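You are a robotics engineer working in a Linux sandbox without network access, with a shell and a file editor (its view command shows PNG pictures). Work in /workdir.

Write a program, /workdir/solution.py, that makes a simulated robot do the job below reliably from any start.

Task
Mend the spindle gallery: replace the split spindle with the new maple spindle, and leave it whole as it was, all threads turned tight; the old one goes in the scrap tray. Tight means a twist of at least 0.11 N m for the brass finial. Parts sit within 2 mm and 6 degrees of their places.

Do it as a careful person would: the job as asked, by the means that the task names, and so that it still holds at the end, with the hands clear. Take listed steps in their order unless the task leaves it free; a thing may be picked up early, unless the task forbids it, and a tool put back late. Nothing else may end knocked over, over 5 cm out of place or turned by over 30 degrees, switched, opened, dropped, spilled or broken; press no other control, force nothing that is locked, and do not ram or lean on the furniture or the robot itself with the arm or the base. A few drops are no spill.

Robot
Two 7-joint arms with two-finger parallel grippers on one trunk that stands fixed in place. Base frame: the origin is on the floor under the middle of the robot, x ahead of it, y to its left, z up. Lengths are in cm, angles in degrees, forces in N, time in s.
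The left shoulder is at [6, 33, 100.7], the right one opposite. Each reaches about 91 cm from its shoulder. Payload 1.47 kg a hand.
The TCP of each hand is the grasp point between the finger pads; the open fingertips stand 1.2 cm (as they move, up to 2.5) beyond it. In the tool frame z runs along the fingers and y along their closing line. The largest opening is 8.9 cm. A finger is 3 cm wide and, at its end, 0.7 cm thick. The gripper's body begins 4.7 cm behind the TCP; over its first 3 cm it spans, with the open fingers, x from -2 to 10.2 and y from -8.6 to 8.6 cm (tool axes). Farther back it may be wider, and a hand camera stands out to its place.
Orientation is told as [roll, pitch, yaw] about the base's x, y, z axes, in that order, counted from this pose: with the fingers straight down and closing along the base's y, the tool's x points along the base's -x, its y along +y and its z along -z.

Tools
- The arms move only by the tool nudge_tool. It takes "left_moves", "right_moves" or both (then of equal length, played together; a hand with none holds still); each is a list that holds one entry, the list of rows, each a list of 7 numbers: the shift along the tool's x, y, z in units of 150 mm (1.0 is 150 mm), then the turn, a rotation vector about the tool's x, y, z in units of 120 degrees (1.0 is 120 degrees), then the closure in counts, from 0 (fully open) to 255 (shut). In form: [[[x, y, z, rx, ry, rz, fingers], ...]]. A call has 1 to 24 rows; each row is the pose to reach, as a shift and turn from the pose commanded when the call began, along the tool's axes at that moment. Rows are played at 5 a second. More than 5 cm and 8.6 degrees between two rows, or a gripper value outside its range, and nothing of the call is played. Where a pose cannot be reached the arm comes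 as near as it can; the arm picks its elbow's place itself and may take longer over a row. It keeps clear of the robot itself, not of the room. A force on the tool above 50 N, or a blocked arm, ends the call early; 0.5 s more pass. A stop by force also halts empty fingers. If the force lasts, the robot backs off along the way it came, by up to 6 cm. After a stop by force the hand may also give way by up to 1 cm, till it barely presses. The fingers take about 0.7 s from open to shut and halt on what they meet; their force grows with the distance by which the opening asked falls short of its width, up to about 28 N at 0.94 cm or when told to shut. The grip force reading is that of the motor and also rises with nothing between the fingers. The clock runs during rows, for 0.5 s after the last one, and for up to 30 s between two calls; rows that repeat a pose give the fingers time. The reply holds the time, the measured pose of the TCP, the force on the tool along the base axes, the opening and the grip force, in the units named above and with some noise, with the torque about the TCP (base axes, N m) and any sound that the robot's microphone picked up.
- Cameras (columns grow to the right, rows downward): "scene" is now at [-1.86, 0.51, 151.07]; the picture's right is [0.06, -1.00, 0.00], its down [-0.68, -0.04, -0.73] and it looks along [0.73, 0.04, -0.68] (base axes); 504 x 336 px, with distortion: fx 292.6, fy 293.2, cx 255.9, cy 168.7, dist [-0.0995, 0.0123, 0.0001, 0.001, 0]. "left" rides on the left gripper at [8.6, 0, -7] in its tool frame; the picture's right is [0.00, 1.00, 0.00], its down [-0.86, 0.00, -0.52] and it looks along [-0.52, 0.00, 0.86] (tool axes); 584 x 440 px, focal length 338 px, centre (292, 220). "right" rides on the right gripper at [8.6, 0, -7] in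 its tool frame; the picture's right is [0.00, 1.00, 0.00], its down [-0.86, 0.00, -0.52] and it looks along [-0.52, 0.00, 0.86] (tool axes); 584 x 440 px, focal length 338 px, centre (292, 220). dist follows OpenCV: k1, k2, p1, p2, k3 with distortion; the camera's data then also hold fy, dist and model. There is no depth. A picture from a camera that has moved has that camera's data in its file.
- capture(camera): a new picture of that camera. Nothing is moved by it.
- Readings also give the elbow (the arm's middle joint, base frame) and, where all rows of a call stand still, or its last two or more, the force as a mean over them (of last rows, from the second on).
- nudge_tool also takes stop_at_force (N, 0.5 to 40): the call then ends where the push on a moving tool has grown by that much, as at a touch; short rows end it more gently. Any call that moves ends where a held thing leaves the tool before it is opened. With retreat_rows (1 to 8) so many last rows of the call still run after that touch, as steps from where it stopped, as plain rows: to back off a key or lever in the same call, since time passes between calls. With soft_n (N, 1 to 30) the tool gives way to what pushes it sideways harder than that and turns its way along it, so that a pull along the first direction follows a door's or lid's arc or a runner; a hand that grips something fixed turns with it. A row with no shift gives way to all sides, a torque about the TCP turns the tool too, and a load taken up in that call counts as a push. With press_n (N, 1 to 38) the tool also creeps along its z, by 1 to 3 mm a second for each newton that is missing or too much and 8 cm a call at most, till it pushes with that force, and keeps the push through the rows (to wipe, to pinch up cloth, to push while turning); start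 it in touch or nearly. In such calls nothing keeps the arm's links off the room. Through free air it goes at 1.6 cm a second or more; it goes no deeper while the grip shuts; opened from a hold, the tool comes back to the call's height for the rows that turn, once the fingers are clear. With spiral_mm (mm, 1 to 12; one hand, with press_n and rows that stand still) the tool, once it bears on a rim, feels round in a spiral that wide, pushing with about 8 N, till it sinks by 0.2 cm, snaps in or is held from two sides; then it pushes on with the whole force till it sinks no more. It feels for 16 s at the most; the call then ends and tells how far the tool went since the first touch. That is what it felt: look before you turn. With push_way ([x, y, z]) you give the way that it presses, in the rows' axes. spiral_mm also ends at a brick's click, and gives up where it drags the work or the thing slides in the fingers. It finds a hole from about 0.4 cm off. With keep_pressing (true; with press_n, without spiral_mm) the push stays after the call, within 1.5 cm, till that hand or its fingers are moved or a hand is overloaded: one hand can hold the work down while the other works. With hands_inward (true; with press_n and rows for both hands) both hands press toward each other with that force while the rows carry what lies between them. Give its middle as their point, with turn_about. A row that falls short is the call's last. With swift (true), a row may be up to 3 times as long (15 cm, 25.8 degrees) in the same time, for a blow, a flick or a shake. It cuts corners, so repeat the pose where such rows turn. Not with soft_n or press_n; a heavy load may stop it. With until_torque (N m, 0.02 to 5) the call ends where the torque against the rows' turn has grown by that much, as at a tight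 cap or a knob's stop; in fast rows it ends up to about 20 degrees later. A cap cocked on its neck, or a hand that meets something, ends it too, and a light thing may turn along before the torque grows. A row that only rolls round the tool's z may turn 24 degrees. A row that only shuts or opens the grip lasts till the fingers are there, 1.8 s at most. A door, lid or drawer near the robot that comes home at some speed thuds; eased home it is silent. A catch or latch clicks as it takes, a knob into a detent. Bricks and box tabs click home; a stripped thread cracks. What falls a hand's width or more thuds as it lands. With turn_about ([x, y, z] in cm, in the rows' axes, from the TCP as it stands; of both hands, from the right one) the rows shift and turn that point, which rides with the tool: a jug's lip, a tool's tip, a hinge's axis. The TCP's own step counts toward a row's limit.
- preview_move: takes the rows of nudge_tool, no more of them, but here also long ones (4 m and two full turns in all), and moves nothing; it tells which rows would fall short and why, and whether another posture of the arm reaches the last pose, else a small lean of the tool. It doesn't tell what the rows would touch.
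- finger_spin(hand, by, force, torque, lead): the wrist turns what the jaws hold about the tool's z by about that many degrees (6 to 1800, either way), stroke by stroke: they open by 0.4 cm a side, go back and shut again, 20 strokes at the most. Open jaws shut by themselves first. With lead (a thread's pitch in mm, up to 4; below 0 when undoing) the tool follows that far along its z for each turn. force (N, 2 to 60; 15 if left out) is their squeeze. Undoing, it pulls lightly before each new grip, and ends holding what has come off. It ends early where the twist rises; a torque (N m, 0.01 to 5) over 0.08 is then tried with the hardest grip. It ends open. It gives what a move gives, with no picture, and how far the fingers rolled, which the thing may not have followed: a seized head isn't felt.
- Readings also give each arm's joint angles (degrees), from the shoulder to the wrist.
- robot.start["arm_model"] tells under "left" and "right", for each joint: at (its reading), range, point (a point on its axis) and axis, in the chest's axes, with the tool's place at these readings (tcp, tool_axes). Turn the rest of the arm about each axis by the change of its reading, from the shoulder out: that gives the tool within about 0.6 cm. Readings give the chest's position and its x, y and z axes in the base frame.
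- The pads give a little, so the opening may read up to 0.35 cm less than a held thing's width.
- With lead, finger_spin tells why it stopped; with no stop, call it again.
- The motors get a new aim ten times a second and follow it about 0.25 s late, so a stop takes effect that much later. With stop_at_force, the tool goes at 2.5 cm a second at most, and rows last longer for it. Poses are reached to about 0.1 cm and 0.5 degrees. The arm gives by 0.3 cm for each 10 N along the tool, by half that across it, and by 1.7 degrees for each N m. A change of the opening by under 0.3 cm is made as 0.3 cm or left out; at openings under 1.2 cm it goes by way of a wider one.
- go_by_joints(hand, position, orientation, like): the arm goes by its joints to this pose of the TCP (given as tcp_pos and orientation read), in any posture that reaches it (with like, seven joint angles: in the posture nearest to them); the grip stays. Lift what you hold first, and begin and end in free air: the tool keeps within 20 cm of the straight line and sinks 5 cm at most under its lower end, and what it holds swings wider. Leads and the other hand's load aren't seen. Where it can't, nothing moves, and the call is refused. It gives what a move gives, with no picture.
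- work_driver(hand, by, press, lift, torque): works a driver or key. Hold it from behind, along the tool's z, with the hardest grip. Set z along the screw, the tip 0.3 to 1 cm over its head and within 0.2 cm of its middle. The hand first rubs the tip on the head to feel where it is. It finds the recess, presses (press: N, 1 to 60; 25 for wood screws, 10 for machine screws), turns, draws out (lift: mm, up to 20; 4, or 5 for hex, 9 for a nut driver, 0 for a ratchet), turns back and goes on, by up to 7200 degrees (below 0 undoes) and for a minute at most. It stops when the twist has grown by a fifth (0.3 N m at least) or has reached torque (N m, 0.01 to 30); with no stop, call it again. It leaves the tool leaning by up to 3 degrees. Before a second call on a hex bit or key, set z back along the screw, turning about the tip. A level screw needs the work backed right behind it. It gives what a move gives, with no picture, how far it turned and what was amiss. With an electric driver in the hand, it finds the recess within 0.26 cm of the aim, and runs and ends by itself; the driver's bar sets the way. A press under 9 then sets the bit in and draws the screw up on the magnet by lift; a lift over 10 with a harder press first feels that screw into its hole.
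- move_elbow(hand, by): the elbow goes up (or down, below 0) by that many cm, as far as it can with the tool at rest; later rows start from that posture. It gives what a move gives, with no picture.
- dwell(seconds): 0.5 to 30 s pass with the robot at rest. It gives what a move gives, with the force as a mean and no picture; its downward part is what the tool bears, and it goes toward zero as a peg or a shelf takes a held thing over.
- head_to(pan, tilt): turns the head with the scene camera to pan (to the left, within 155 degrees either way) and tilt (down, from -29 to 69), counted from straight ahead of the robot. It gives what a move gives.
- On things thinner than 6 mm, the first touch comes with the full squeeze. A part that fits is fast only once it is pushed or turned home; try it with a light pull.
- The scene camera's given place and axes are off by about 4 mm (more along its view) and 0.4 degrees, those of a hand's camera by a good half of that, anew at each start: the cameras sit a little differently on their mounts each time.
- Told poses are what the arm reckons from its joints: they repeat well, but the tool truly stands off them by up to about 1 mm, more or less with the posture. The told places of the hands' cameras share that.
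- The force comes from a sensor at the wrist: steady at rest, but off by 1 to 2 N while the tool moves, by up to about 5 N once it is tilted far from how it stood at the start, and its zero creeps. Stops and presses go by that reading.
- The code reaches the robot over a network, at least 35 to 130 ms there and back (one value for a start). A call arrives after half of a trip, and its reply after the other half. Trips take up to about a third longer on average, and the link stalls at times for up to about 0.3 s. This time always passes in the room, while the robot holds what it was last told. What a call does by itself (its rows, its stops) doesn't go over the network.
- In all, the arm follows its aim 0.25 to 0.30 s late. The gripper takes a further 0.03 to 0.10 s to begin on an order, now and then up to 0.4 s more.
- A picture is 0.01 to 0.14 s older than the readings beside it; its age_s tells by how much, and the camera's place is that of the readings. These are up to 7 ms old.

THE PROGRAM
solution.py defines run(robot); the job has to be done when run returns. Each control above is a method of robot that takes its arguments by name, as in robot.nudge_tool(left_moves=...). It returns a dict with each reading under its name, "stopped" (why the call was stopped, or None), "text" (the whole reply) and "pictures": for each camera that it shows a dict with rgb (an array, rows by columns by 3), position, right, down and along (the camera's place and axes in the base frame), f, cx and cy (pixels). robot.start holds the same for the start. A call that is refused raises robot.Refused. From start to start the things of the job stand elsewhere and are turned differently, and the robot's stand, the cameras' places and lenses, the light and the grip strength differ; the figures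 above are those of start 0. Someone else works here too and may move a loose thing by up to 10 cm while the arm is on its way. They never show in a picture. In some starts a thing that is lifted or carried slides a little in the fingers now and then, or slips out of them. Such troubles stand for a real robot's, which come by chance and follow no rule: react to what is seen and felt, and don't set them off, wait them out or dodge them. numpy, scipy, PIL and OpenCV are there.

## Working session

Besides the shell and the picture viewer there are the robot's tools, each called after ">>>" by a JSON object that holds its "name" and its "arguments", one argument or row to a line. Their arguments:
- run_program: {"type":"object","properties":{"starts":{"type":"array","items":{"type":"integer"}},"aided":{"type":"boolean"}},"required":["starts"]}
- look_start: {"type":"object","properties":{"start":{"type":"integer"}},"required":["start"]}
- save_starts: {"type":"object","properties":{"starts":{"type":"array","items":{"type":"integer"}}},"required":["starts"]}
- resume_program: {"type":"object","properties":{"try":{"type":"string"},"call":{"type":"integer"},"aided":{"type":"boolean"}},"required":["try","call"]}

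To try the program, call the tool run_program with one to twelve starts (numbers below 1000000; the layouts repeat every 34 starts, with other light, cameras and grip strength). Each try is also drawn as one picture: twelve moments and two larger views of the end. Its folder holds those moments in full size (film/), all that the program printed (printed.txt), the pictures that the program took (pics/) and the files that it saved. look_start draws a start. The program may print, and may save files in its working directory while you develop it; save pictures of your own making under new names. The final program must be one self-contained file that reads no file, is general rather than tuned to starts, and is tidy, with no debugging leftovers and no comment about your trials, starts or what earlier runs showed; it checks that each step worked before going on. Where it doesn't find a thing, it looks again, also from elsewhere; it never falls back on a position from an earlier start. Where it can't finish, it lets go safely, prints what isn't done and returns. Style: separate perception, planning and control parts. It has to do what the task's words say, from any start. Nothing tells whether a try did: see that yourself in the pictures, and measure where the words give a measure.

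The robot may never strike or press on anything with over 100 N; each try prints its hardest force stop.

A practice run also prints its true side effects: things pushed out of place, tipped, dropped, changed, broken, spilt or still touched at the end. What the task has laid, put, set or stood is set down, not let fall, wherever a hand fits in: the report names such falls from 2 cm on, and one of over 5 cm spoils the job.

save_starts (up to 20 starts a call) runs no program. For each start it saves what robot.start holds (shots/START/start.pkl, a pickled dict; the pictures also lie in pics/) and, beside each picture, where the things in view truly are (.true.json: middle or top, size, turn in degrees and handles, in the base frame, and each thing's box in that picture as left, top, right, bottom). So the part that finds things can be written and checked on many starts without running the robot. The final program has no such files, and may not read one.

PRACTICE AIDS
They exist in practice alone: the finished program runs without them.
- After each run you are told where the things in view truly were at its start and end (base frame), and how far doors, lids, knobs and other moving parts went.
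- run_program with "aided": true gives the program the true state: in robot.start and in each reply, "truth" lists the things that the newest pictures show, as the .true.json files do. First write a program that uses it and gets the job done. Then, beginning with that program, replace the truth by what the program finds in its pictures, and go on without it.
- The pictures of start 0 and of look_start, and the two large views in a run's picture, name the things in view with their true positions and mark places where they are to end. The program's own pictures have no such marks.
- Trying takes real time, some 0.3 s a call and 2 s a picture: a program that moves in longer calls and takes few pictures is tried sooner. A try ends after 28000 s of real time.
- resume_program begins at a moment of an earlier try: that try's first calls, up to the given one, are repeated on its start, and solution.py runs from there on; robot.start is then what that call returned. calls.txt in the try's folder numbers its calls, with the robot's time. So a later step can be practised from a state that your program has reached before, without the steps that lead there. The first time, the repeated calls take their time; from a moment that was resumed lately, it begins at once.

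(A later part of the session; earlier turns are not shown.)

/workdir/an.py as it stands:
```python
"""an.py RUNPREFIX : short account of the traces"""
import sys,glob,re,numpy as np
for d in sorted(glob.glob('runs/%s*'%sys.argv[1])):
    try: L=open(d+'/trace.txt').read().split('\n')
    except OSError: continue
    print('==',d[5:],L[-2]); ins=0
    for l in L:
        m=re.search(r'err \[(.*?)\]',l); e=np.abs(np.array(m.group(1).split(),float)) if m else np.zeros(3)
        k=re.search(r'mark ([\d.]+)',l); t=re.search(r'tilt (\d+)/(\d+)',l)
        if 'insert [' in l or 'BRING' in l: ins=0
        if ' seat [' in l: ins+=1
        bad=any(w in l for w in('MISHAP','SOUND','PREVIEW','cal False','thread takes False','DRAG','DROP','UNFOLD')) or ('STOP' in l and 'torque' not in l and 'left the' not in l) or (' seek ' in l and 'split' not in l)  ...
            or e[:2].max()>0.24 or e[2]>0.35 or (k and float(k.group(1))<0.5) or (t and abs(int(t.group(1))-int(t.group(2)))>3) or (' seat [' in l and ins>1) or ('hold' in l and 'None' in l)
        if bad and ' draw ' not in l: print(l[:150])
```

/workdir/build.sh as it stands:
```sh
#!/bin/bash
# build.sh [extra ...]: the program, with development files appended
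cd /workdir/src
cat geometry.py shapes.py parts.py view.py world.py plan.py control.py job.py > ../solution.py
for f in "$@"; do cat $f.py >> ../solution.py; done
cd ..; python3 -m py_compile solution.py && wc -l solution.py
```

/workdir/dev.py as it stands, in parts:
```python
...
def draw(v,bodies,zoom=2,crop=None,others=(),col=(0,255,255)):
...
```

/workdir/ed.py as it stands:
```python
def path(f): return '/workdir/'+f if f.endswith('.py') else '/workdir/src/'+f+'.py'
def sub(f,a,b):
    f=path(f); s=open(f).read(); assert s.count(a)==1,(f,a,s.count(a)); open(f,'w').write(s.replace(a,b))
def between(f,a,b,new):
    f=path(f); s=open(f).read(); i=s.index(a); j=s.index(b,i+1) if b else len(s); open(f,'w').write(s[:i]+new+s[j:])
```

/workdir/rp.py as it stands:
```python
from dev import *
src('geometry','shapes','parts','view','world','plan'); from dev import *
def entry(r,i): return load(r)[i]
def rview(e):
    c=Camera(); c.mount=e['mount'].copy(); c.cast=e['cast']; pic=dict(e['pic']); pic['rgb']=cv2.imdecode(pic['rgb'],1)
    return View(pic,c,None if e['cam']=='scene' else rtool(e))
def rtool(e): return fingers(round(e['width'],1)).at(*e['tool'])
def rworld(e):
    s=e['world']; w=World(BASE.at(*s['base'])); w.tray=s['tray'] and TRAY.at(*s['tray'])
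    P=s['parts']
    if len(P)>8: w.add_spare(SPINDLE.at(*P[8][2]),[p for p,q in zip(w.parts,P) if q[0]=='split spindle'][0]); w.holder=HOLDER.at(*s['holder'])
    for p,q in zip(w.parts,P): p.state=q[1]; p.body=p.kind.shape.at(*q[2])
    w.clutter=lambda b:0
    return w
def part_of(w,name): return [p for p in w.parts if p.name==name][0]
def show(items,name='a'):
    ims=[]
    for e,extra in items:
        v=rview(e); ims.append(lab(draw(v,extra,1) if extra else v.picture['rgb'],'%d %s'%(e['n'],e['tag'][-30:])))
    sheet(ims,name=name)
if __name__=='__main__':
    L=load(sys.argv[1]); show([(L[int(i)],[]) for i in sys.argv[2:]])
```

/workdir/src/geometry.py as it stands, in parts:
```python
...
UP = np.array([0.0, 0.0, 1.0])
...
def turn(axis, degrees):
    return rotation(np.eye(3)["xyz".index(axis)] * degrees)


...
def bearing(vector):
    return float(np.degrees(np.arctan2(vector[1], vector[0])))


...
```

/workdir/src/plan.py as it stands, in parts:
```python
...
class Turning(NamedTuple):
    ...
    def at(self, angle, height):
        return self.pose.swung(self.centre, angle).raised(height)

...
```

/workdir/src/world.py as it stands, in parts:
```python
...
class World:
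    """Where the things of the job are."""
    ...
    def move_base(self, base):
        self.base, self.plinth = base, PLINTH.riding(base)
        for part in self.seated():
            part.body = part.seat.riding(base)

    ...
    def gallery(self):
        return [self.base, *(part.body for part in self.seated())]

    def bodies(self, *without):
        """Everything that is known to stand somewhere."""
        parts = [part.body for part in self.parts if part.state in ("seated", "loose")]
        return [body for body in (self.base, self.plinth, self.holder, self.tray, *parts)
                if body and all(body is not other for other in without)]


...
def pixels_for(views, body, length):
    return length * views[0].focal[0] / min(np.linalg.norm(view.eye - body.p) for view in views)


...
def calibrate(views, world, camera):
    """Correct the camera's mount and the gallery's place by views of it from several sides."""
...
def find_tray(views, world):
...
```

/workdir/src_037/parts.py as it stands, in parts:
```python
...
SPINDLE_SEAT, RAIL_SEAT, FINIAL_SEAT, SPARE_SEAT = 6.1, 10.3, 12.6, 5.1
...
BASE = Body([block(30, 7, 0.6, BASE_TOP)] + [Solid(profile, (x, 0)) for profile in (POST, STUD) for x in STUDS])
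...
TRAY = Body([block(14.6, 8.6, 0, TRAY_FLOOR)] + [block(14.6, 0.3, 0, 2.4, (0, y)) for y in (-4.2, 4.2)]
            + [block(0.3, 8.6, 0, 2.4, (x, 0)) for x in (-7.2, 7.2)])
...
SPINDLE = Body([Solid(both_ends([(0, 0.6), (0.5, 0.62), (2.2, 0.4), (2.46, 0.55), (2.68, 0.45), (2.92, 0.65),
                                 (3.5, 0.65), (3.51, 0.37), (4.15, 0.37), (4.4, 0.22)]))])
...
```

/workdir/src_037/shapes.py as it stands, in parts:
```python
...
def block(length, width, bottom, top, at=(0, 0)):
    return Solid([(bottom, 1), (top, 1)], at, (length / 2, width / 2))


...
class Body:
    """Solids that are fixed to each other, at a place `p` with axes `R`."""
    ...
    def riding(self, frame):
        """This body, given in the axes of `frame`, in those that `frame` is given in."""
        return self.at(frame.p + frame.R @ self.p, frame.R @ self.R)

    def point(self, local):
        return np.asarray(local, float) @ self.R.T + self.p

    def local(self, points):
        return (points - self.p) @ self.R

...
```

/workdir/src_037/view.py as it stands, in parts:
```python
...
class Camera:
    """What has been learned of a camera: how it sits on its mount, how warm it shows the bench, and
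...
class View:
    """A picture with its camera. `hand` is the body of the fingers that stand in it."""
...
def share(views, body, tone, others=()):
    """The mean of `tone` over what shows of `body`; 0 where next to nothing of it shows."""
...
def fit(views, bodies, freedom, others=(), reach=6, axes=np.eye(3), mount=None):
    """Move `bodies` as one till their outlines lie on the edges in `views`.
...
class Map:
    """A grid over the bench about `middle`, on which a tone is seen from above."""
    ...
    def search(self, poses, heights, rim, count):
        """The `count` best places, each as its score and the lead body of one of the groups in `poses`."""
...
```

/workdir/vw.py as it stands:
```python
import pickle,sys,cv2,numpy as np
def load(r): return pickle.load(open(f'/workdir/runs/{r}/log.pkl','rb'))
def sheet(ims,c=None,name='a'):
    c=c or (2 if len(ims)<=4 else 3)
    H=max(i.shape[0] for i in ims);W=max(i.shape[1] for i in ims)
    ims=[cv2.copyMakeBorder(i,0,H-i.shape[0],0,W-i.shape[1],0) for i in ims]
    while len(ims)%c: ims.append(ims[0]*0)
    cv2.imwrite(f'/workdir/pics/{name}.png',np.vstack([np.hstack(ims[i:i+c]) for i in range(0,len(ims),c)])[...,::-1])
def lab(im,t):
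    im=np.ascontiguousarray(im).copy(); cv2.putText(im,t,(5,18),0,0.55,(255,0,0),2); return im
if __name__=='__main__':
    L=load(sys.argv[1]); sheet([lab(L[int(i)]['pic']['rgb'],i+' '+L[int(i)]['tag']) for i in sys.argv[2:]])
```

View /workdir/pics/a.png

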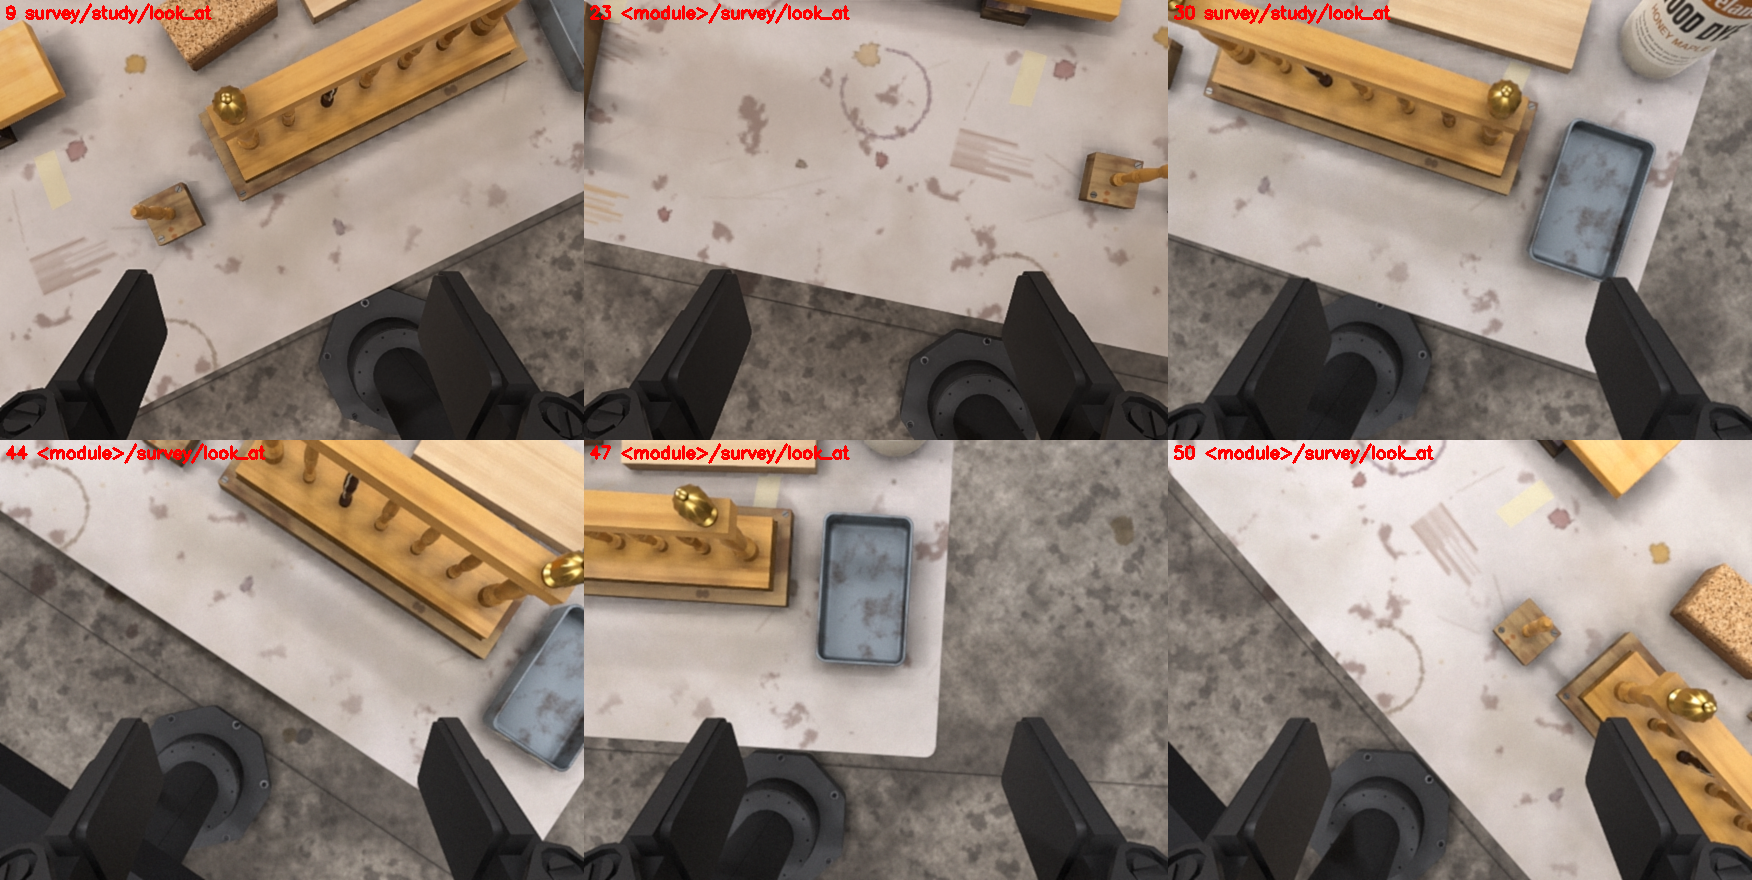

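```bash
cd /workdir && cat dev.py | head -40; cat > t_stock.py <<'EOF'
import sys,glob
from rp import *
def stats(r):
    L=load(r); E=[e for e in L[1:] if 'survey' in e['tag']]
    if len(E)<9: return
    nxt=[e for e in L if e['world'] and e['n']>E[8]['n']][0]
    w=World(BASE.at(*nxt['world']['base'])); last={e['cam']:e for e in L if e['n']<=nxt['n']+400}
    views=[]
    for e in E[:9]:
        e=dict(e); e['mount']=last[e['cam']]['mount']; views.append(rview(e))
    known, slab = w.bodies(), Body([block(14, 8, 0, 2)])
    poses = [[slab.at(UP * w.bench, turn("z", yaw))] for yaw in range(0, 180, 6)]
    score, place = Map(views, steel_blue, w.base.p, (36, 52), 0.5, known).search(poses, [w.bench + 1.2], 1.5, 1)[0]
    guesses = [TRAY.at((x, y, 0)).riding(place) for x, y in product((-0.7, 0, 0.7), repeat=2)]
    tray, found = max((fit(views, [guess], (1, 1, 0, 0, 0, 4), known, pixels_for(views, place, 0.5)) for guess in guesses), key=mark_of)
    w.tray=tray; known=w.bodies(); out=[]
    chart = Map(views, golden, w.base.p, (30, 45), 0.25, known)
    for sc, body in chart.search([[SPINDLE.at(UP * (w.bench + SPARE_SEAT))]], w.bench + np.array([2.0, 3.5, 5, 6.5, 8.2]), 0.8, 3):
        body, f = fit(views, [body], (0.5, 0.5, 0, 0, 0, 0), known)
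        out.append('%s %.2f/%.2f/%.2f'%('*' if np.linalg.norm(w.base.local(body.p)[:2]-(23.5,3))<0.6 else ' ',sc,f,share(views, body, golden, known)))
    g=np.sort([share(views, part.body, glow, w.bodies(part.body)) for part in w.spindles])
    print(r,'tray %.2f %.2f'%(score,found),'| spare',*out,'| split %.2f'%(g[1]-g[0]),flush=True)
for p in sys.argv[1:]:
    for d in sorted(glob.glob('runs/%s*'%p)):
        try: stats(d[5:])
        except (OSError,IndexError) as x: print(d,x)
EOF
(python3 t_stock.py 045 > /tmp/a.txt 2>&1 &  python3 t_stock.py 040 044 > /tmp/b.txt 2>&1; wait); cat /tmp/a.txt /tmp/b.txt
```

```text
import pickle,sys,time,cv2,numpy as np
from vw import *
np.set_printoptions(precision=2,suppress=True,linewidth=170)
def src(*names):
    for n in names: exec(compile(open(f'/workdir/src/{n}.py').read(),n,'exec'),globals())
def T(e,name,near=None):
    c=[t for t in e['truth'] if t['name']==name and 'centre' in t]
    if near is not None: c.sort(key=lambda t:np.linalg.norm(np.array(t['centre'])-near))
    return c[0] if c else None
def draw(v,bodies,zoom=2,crop=None,others=(),col=(0,255,255)):
    im=v.picture['rgb']; x0,y0,x1,y1=crop or (0,0,im.shape[1],im.shape[0])
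    M=np.array([[zoom,0,(0.5-x0)*zoom-0.5],[0,zoom,(0.5-y0)*zoom-0.5]],float)
    out=cv2.warpAffine(np.ascontiguousarray(im),M,(int((x1-x0)*zoom),int((y1-y0)*zoom)),flags=cv2.INTER_CUBIC)
    for k,b in enumerate(bodies):
        e=Edges(v,[b],[*others,*bodies[:k],*bodies[k+1:]])
        for p in v.project(b.point(e.local)):
            q=M@[*p,1]; cv2.circle(out,(int(q[0]*16),int(q[1]*16)),16,col,-1,cv2.LINE_AA,4)
    return out
def around(v,p,r):
    c=v.project(np.array(p,float)); return (int(c[0]-r),int(c[1]-r),int(c[0]+r),int(c[1]+r))
RUNS=['021_start1','021_start2','021_start3']+['022_start%d'%k for k in (0,1,3,4,5,6,7,8,9,10,11,12)]
def tool(e): return np.array(e['tcp_pos']), Rotation.from_euler('xyz',e['orientation'],degrees=True).as_matrix()@FINGERS_DOWN
def mkview(e,cam):
    if e['cam']=='scene': return View(e['pic'],cam)
    return View(e['pic'],cam,fingers(round(e['width'],1)).at(*tool(e)))
def gallery(G):
    Z=turn('z',90); g=np.array([G[0],G[1],80.0])
    P=lambda x,z: g+Z@[x,0,z]
    return dict(plinth=PLINTH.at(g,Z),base=BASE.at(g,Z),rail=RAIL.at(P(0,10.3),Z),f0=FINIAL.at(P(-12.8,12.6),Z),f1=FINIAL.at(P(12.8,12.6),Z),
      **{'s%d'%k:SPINDLE.at(P(x,6.1),Z) for k,x in enumerate(SOCKETS)},holder=HOLDER.at(g+[-3,23.5,0],Z),spare=SPINDLE.at(g+[-3,23.5,5.1],Z),tray=TRAY.at(g+[-3,-24.5,0]))
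045_start238 tray 0.82 0.62 | spare * 0.68/0.77/0.97   0.29/0.45/0.13   0.22/0.15/0.97 | split 0.83
045_start239 tray 0.81 0.55 | spare * 0.50/0.40/0.76   0.24/0.39/0.14   0.18/0.04/0.93 | split 0.79
045_start240 tray 0.80 0.57 | spare * 0.70/0.76/0.99   0.26/0.41/0.40   0.23/0.31/0.26 | split 0.89
045_start241 tray 0.80 0.55 | spare * 0.65/0.64/0.98   0.32/0.37/0.36   0.25/0.41/0.16 | split 0.83
045_start242 tray 0.82 0.61 | spare * 0.66/0.67/0.98   0.24/0.23/0.39   0.24/0.34/0.30 | split 0.80
045_start243 tray 0.83 0.60 | spare * 0.70/0.74/0.99   0.24/0.03/0.91   0.24/0.40/0.15 | split 0.69
045_start244 tray 0.77 0.58 | spare * 0.68/0.78/0.98   0.26/0.40/0.46   0.24/0.45/0.20 | split 0.92
045_start245 tray 0.79 0.56 | spare * 0.68/0.70/0.98   0.24/0.33/0.35   0.21/0.38/0.17 | split 0.85
045_start246 tray 0.81 0.55 | spare * 0.71/0.77/0.98   0.27/0.37/0.36   0.24/0.32/0.33 | split 0.81
045_start247 tray 0.80 0.59 | spare * 0.62/0.65/0.94   0.28/0.45/0.16   0.21/0.52/0.28 | split 0.64
045_start248 tray 0.81 0.59 | spare * 0.67/0.76/0.98   0.24/0.46/0.15   0.21/0.31/0.35 | split 0.92
045_start249 tray 0.80 0.55 | spare * 0.67/0.69/0.98   0.28/0.38/0.41   0.24/0.29/0.29 | split 0.93
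040_start212 tray 0.82 0.60 | spare * 0.65/0.69/0.98   0.31/0.40/0.36   0.26/0.28/0.40 | split 0.83
040_start213 tray 0.81 0.61 | spare * 0.64/0.71/0.95   0.29/0.35/0.18   0.24/0.20/0.92 | split 0.76
040_start214 tray 0.81 0.55 | spare * 0.68/0.74/0.99   0.24/0.41/0.13   0.17/0.26/0.84 | split 0.82
040_start215 tray 0.80 0.60 | spare * 0.69/0.72/0.99   0.23/0.32/0.28   0.22/0.47/0.14 | split 0.84
040_start216 tray 0.82 0.60 | spare * 0.66/0.62/0.97   0.28/0.28/0.36   0.22/0.48/0.15 | split 0.85
040_start217 tray 0.80 0.60 | spare * 0.70/0.72/0.98   0.25/0.47/0.58   0.24/0.44/0.13 | split 0.82
040_start218 tray 0.80 0.53 | spare * 0.70/0.66/0.99   0.25/0.03/0.95   0.25/0.03/0.87 | split 0.76
040_start219 tray 0.79 0.61 | spare * 0.68/0.71/0.98   0.24/0.36/0.36   0.21/0.38/0.44 | split 0.91
040_start220 tray 0.81 0.55 | spare * 0.65/0.69/0.99   0.27/0.41/0.39   0.25/0.33/0.38 | split 0.88
040_start221 tray 0.82 0.59 | spare * 0.66/0.59/0.97   0.27/0.35/0.36   0.25/0.37/0.40 | split 0.83
040_start224 tray 0.80 0.56 | spare * 0.67/0.77/0.99   0.27/0.18/0.78   0.26/0.39/0.41 | split 0.82
040_start225 tray 0.86 0.59 | spare * 0.68/0.74/0.99   0.26/0.02/0.72   0.24/0.55/0.14 | split 0.58
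044_start226 tray 0.83 0.55 | spare * 0.69/0.76/0.99   0.26/0.39/0.41   0.24/0.21/0.29 | split 0.83
044_start229 tray 0.80 0.59 | spare * 0.67/0.78/0.99   0.27/0.31/0.64   0.24/0.40/0.16 | split 0.85
044_start232 tray 0.79 0.55 | spare * 0.65/0.60/0.96   0.31/0.39/0.36   0.26/0.24/0.40 | split 0.81
044_start233 tray 0.80 0.59 | spare * 0.67/0.78/0.99   0.25/0.23/0.36   0.23/0.09/0.60 | split 0.93
```

```bash
cd /workdir && cat > t_cal2.py <<'EOF'
import sys,glob
from rp import *
def G_of(L):
    for e in L:
        c=[t for t in e['truth'] if t['name']=='gallery rail' and 'centre' in t]
        if c: return np.array([*c[0]['centre'][:2],80.0])
def sets(r):
    L=load(r); E=[e for e in L[1:] if 'survey' in e['tag']]
    return G_of(L),[E[0:4],E[5:9]]
def mkviews(E):
    c=Camera(); vs=[]
    for e in E:
        pic=dict(e['pic']); pic['rgb']=cv2.imdecode(pic['rgb'],1); vs.append(View(pic,c,rtool(e)))
    return c,vs
if __name__=='__main__':
    G,S=sets('045_start239'); E=S[0]; c,vs=mkviews(E); w=World(BASE.at(*E[-1]['world']['base'])); print(w.base.p,bearing(w.base.R[:,0]))
    b,f=fit(vs, w.gallery(), (1, 1, 0, 0, 0, 1), [w.plinth], 22); print(b.p,bearing(b.R[:,0]),f); g=World(b)
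    b,f=fit(vs, g.gallery(), (0.5, 0.5, 0.12, 0, 0, 1), [g.plinth], 12, mount=c.mount); print(b.p,bearing(b.R[:,0]),f,c.mount); g=World(b)
    ims=[draw(v,g.gallery(),1.5,others=[g.plinth]) for v in vs]
    cv2.imwrite('pics/a.png',np.vstack([np.hstack(ims[:2]),np.hstack(ims[2:])])[...,::-1])
    for k in range(3):
        b,f=fit(vs, g.gallery(), (0.5, 0.5, 0.12, 0, 0, 1), [g.plinth], 12, mount=c.mount); print(b.p,bearing(b.R[:,0]),f,c.mount); g=World(b)
    c.mount[:]=0; g=World(BASE.at(G,turn('z',90)))
    b,f=fit(vs, g.gallery(), (0.5, 0.5, 0.12, 0, 0, 1), [g.plinth], 12, mount=c.mount); print('from truth',b.p,bearing(b.R[:,0]),f,c.mount)
EOF
python3 t_cal2.py
```

```text
[65.09 -2.85 80.  ] 89.77023108692082
[65.1  -3.21 80.  ] 89.70925951014055 0.43369333314984887
[65.14 -3.62 79.98] 89.5843022184262 0.5580887927554092 [ 0.12  0.08 -0.19  0.24 -0.19  0.19]
[64.88 -3.95 80.  ] 89.6553298074174 0.777994047032223 [-0.    0.36 -0.06  0.14 -0.26  0.09]
[64.89 -3.95 79.99] 89.68865882781603 0.7784900317188843 [-0.    0.36 -0.05  0.14 -0.26  0.06]
[64.89 -3.95 79.99] 89.71357169084729 0.778920679847787 [-0.    0.36 -0.05  0.14 -0.25  0.04]
from truth [64.92 -3.95 79.96] 89.84869029637012 0.7803553897032949 [-0.03  0.34 -0.03  0.13 -0.17 -0.08]
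```

View /workdir/pics/a.png

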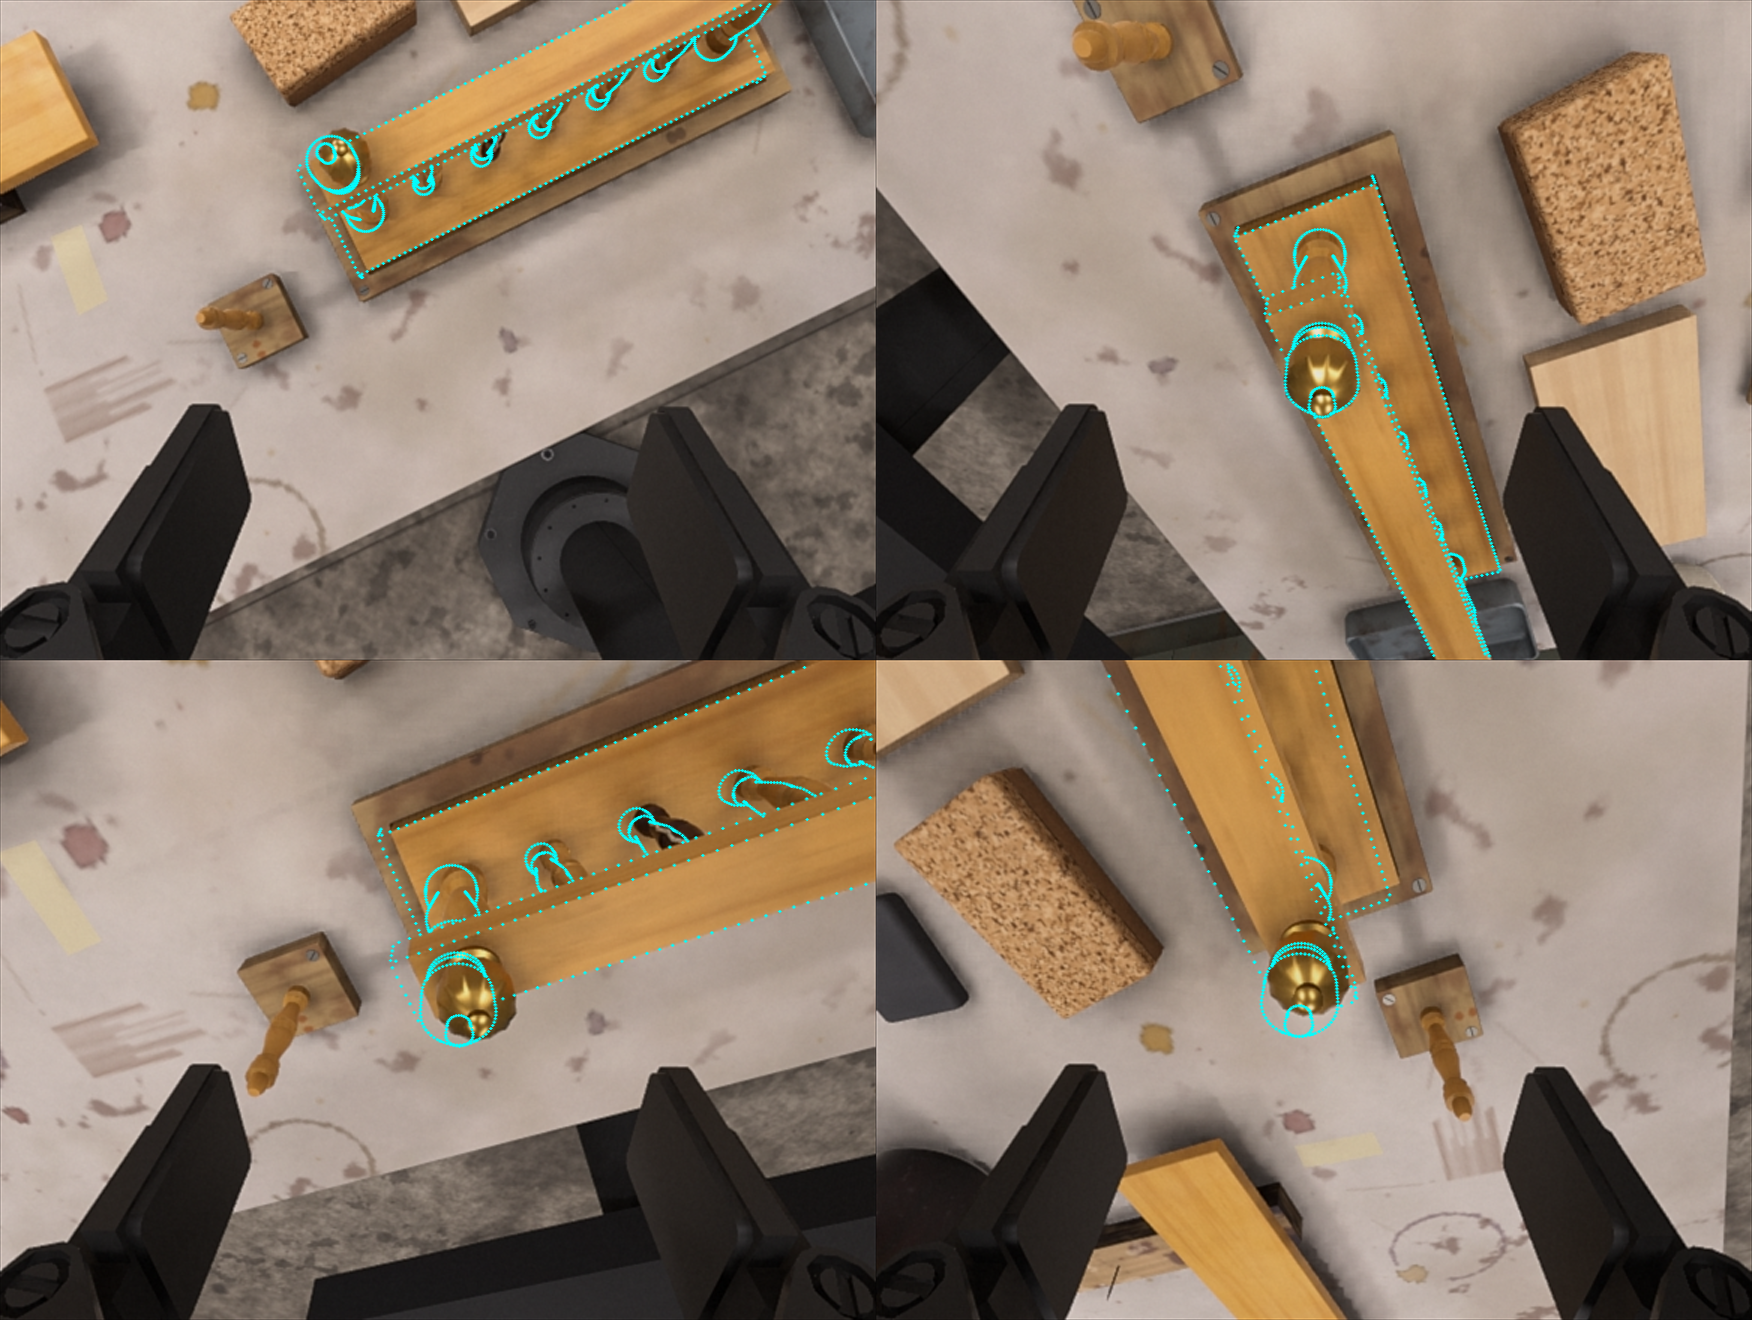

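```bash
cd /workdir && cat > /tmp/e.py <<'EOF'
from ed import *
between('world', 'def calibrate(views, world, camera):', 'def find_tray(views, world):', '''def calibrate(views, world, camera):
    """Correct the camera's mount and the gallery's place by views of it from several sides."""
    def fit_from(place):
        guess, camera.mount[:] = World(base.at(np.r_[place[:2], world.bench])), 0
        fitted = fit(views, guess.gallery(), (0.5, 0.5, 0.12, 0, 0, 1), [guess.plinth], 12, mount=camera.mount)
        return *fitted, camera.mount.copy()

    base = fit(views, world.gallery(), (1, 1, 0, 0, 0, 1), [world.plinth], 22)[0]
    for aside in (0.8, 0.3):
        places = base.point([(0, 0, 0), (aside, 0, 0), (-aside, 0, 0), (0, aside, 0), (0, -aside, 0)])
        base, found, camera.mount[:] = max(map(fit_from, places), key=mark_of)
    if found < 0.6:
        camera.mount[:] = 0
        return False
    camera.base = base
    world.move_base(base)
    return True


''')
EOF
PYTHONPATH=. python3 /tmp/e.py; cat > t_cal3.py <<'EOF'
from t_cal2 import *
import dev
rng=np.random.default_rng(0)
_fit=dev.fit; F=[]
def spy(*a,**k):
    r=_fit(*a,**k); F.append(r[1]); return r
dev.fit=spy
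for p in sys.argv[1:]:
  for d in sorted(glob.glob('runs/%s*'%p)):
    G,S=sets(d[5:]); out=[]
    for E in S:
        b0=BASE.at(*E[-1]['world']['base']); 
        for pert in (0,1):
            c,vs=mkviews(E); a=rng.uniform(0,360)
            w=World(b0 if not pert else BASE.at(G+turn('z',a)@[1.4,0,0],turn('z',90+rng.normal(0,1)))); t=time.time(); F.clear()
            ok=calibrate(vs,w,c); out.append('%s%.2f %5.2f %5.2f %5.2f %4.1f'%('' if ok else '!!',max(F[-5:]),*(w.base.p-G),bearing(w.base.R[:,0])-90))
        out[-2]='(%.1f) '%np.linalg.norm(b0.p-G)+out[-2]
    print(d[5:],' | '.join(out),'%.0fs'%(time.time()-t),flush=True)
EOF
(OMP_NUM_THREADS=1 python3 t_cal3.py 045 > /tmp/a.txt 2>&1 &  OMP_NUM_THREADS=1 python3 t_cal3.py 040 > /tmp/b.txt 2>&1; wait); cat /tmp/a.txt /tmp/b.txt
```

```text
045_start238 (0.1) 0.81 -0.07  0.12  0.00 -0.1 | 0.81 -0.07  0.12  0.00 -0.1 | (0.4) 0.76 -0.06  0.15 -0.06  0.1 | 0.76 -0.06  0.13 -0.06  0.1 7s
045_start239 (1.2) 0.78 -0.08  0.05 -0.03 -0.2 | 0.78 -0.08  0.05 -0.04 -0.2 | (0.1) 0.76 -0.08 -0.03 -0.07  0.2 | 0.76 -0.08 -0.03 -0.07  0.2 9s
045_start240 (0.4) 0.81 -0.06 -0.02 -0.06 -0.1 | 0.81 -0.06 -0.02 -0.06 -0.1 | (0.3) 0.75  0.00 -0.03 -0.12  0.1 | 0.75  0.00 -0.03 -0.12  0.1 8s
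045_start241 (0.2) 0.76  0.02 -0.09 -0.12  0.1 | 0.76  0.03 -0.09 -0.12  0.1 | (0.2) 0.79 -0.08 -0.01 -0.10  0.1 | 0.79 -0.08 -0.01 -0.10  0.1 8s
045_start242 (0.6) 0.83  0.10 -0.11 -0.06  0.1 | 0.83  0.10 -0.11 -0.06  0.1 | (0.2) 0.80 -0.05 -0.02 -0.11  0.0 | 0.80 -0.05 -0.02 -0.11  0.0 9s
045_start243 (0.2) 0.83 -0.06 -0.05 -0.02  0.1 | 0.83 -0.06 -0.05 -0.02  0.1 | (0.3) 0.80 -0.27  0.10 -0.03  0.6 | 0.80 -0.27  0.10 -0.03  0.6 6s
045_start244 (0.4) 0.81  0.07 -0.06 -0.09 -0.1 | 0.81  0.07 -0.06 -0.09 -0.1 | (0.1) 0.80 -0.03 -0.15 -0.15 -0.1 | 0.80 -0.04 -0.15 -0.15 -0.1 8s
045_start245 (0.2) 0.75 -0.03 -0.16 -0.02 -0.1 | 0.75 -0.04 -0.16 -0.02 -0.1 | (0.2) 0.82  0.02 -0.13 -0.09 -0.1 | 0.82  0.02 -0.13 -0.09 -0.1 8s
045_start246 (0.1) 0.83 -0.10  0.08 -0.10 -0.3 | 0.83 -0.10  0.08 -0.10 -0.3 | (0.2) 0.75  0.04 -0.01 -0.07 -0.1 | 0.75  0.04 -0.01 -0.07 -0.1 9s
045_start247 (0.4) 0.81  0.01 -0.21 -0.11  0.0 | 0.81  0.02 -0.21 -0.11  0.0 | (0.4) 0.81 -0.11  0.01 -0.08  0.4 | 0.81 -0.11  0.01 -0.08  0.3 6s
045_start248 (1.0) 0.80  0.12  0.09 -0.04  0.1 | 0.80  0.12  0.09 -0.04  0.1 | (0.1) 0.77  0.04 -0.02 -0.02  0.1 | 0.77  0.04 -0.02 -0.02  0.1 9s
045_start249 (0.2) 0.85 -0.09  0.00  0.06 -0.1 | 0.85 -0.09  0.00  0.06 -0.1 | (0.2) 0.77  0.05  0.02 -0.10 -0.0 | 0.77  0.05  0.02 -0.10 -0.0 8s
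040_start212 (0.7) 0.79  0.06 -0.05 -0.10 -0.0 | 0.79  0.06 -0.05 -0.10 -0.0 | (0.4) 0.79 -0.02 -0.04 -0.05  0.1 | 0.79 -0.02 -0.04 -0.05  0.1 8s
040_start213 (0.2) 0.84 -0.05  0.02 -0.10 -0.1 | 0.84 -0.05  0.02 -0.10 -0.1 | (0.2) 0.77 -0.15  0.03 -0.09  0.2 | 0.77 -0.15  0.03 -0.09  0.2 7s
040_start214 (0.2) 0.81  0.14  0.10 -0.08  0.1 | 0.81  0.14  0.10 -0.08  0.1 | (0.1) 0.74 -0.03  0.01 -0.08  0.2 | 0.74 -0.03  0.01 -0.08  0.2 9s
040_start215 (0.6) 0.85  0.00  0.06 -0.02  0.0 | 0.85  0.00  0.06 -0.02 -0.0 | (0.1) 0.83 -0.04 -0.00 -0.02  0.3 | 0.83 -0.04 -0.00 -0.02  0.3 8s
040_start216 (0.7) 0.78 -0.13  0.13 -0.07 -0.2 | 0.78 -0.13  0.13 -0.07 -0.2 | (0.3) 0.78  0.00  0.03 -0.09  0.1 | 0.78  0.00  0.03 -0.09  0.1 9s
040_start217 (0.5) 0.83 -0.06  0.01 -0.05  0.0 | 0.83 -0.06  0.01 -0.05  0.0 | (0.2) 0.81 -0.02 -0.02 -0.13  0.1 | 0.81 -0.02 -0.02 -0.13  0.1 8s
040_start218 (0.7) 0.79 -0.11  0.05 -0.08  0.0 | 0.79 -0.11  0.05 -0.08  0.0 | (0.2) 0.79 -0.03 -0.01 -0.19  0.1 | 0.79 -0.03 -0.01 -0.19  0.1 6s
040_start219 (0.4) 0.81 -0.09 -0.00 -0.02 -0.1 | 0.81 -0.09 -0.00 -0.02 -0.1 | (0.2) 0.83 -0.02  0.04 -0.08 -0.1 | 0.83 -0.02  0.04 -0.08 -0.1 8s
040_start220 (0.5) 0.82 -0.13 -0.15 -0.08 -0.2 | 0.82 -0.13 -0.15 -0.08 -0.2 | (0.2) 0.79 -0.19 -0.05 -0.22  0.1 | 0.79 -0.19 -0.05 -0.22  0.1 9s
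040_start221 (0.6) 0.78 -0.06  0.01 -0.09  0.1 | 0.78 -0.06  0.01 -0.09  0.1 | (0.1) 0.80 -0.12  0.03 -0.07 -0.0 | 0.80 -0.12  0.03 -0.07 -0.0 8s
040_start224 (0.3) 0.84  0.07  0.02 -0.03  0.1 | 0.84  0.07  0.02 -0.03  0.1 | (0.1) 0.78 -0.04  0.02 -0.03  0.3 | 0.78 -0.04  0.02 -0.03  0.3 9s
040_start225 (0.3) 0.83  0.07 -0.06 -0.13 -0.0 | 0.83  0.07 -0.06 -0.13 -0.0 | (0.2) 0.82 -0.13 -0.04 -0.11  0.1 | 0.82 -0.13 -0.04 -0.10  0.2 6s
```

```bash
cd /workdir && python3 an.py 045 | cut -c1-170; grep -c WRIST runs/045*/trace.txt | tr '\n' ' '; ./build.sh log
```

```text
== 045_start238  901 1332 cpu 41
 163  291   hold right finial [-0.34 -0.09  0.44] err [ 0.08  0.06 -0.48] tilt 4/0
 561  769   match left finial mark 0.00 moved [-0.04 -0.02  0.  ] err [-6.03  3.33  0.03] tilt 0/0
 561  769 MISHAP left finial the left finial is not where it was [67.91 44.14 87.2 ] y270 l0.0 4.2
 571  782   seek left finial 14 mark 0.82 [29.64 -3.86  1.59] err [-0.06  0.09  0.02] tilt 0/0
== 045_start239   66  118 cpu 34
== 045_start240  780 1064 cpu 33
== 045_start241  790 1053 cpu 31
 404  539   match rail mark 0.88 moved [ 0.01 -0.05 -0.01] err [ 0.01 -0.25 -0.13] tilt 0/0
 428  559   hold rail [-0.01  0.01  0.09] err [-0.05 -0.26 -0.22] tilt 0/0
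 436  571   hold rail [-0.01  0.02  0.01] err [-0.07 -0.29 -0.28] tilt 0/0
== 045_start242  884 1349 cpu 36
== 045_start243  893 1304 cpu 32
== 045_start244  799 1107 cpu 27
== 045_start245  799 1097 cpu 32
 423  571   hold rail [ 0.01 -0.    0.13] err [ 0.02 -0.28 -0.14] tilt 0/0
== 045_start246  802 1106 cpu 32
 646  867   match right finial mark 0.00 moved [ 0.04 -0.01 -0.  ] err [ 2.68  5.11 -0.04] tilt 0/0
 646  867 MISHAP right finial the right finial is not where it was [53.04 -9.97 87.13] y90 l0.0 4.24
 656  881   seek right finial 14 mark 0.76 [-21.05  14.62   1.59] err [-0.    0.06 -0.06] tilt 0/0
== 045_start247  930 1379 cpu 49
 296  471   hold rail [0.04 0.01 0.04] err [-0.02 -0.25 -0.11] tilt 0/0
 300  485 MISHAP rail stopped in row 20 (left hand): the held thing left the tool [57.75 44.36 86.85] y90 l25.3 0.0
 311  498   seek rail 14 mark 0.83 [32.29 11.86  0.65] err [ 0.06 -0.17 -0.16] tilt 0/0
 316  529   match rail mark 0.85 moved [-0.08 -0.13  0.01] err [-0.02 -0.3  -0.16] tilt 0/0
 319  532   match rail mark 0.86 moved [-0.02  0.03  0.01] err [-0.03 -0.27 -0.15] tilt 0/0
 334  544   hold rail [0.05 0.02 0.04] err [ 0.05 -0.33 -0.18] tilt 0/0
 338  549   hold rail [-0.03  0.   -0.01] err [-0.02 -0.25 -0.11] tilt 0/0
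 357  565   match rail mark 0.85 moved [ 0.01 -0.04 -0.01] err [ 0.07 -0.27 -0.11] tilt 0/0
 491  719   match new spindle mark 0.74 moved [ 0.03 -0.01  0.  ] err [ 0.04 -0.27 -0.11] tilt 0/0
 514  748   hold rail [0.04 0.01 0.01] err [ 0.05 -0.33 -0.21] tilt 0/0
 520  759   hold rail [-0.05  0.01 -0.05] err [-0.05 -0.34 -0.12] tilt 0/0
== 045_start248  783 1066 cpu 33
 326  461   match new spindle mark 0.64 moved [ 0.04  0.21 -0.02] err [ 0.14  0.32 -0.04] tilt 0/0
== 045_start249  873 1167 cpu 35
 545  690 MISHAP left finial stopped in row 1 (left hand): the held thing left the tool [42.78 43.82 85.31] y270 l-0.1 0.74
 670  886   match right finial mark 0.00 moved [-0.14 -0.07 -0.  ] err [-4.81 -4.4  -0.08] tilt 0/0
 670  886 MISHAP right finial the right finial is not where it was [43.04 -6.03 87.09] y90 l0.0 4.25
 680  899   seek right finial 14 mark 0.78 [-12.76   7.24   1.58] err [ 0.1  -0.04 -0.1 ] tilt 0/0
runs/045_start238/trace.txt:2 runs/045_start239/trace.txt:0 runs/045_start240/trace.txt:2 runs/045_start241/trace.txt:0 runs/045_start242/trace.txt:2 runs/045_start243/trace.txt:2 runs/045_start244/trace.txt:0 runs/045_start245/trace.txt:2 runs/045_start246/trace.txt:0 runs/045_start247/trace.txt:2 runs/045_start248/trace.txt:3 runs/045_start249/trace.txt:0 1974 solution.py
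```

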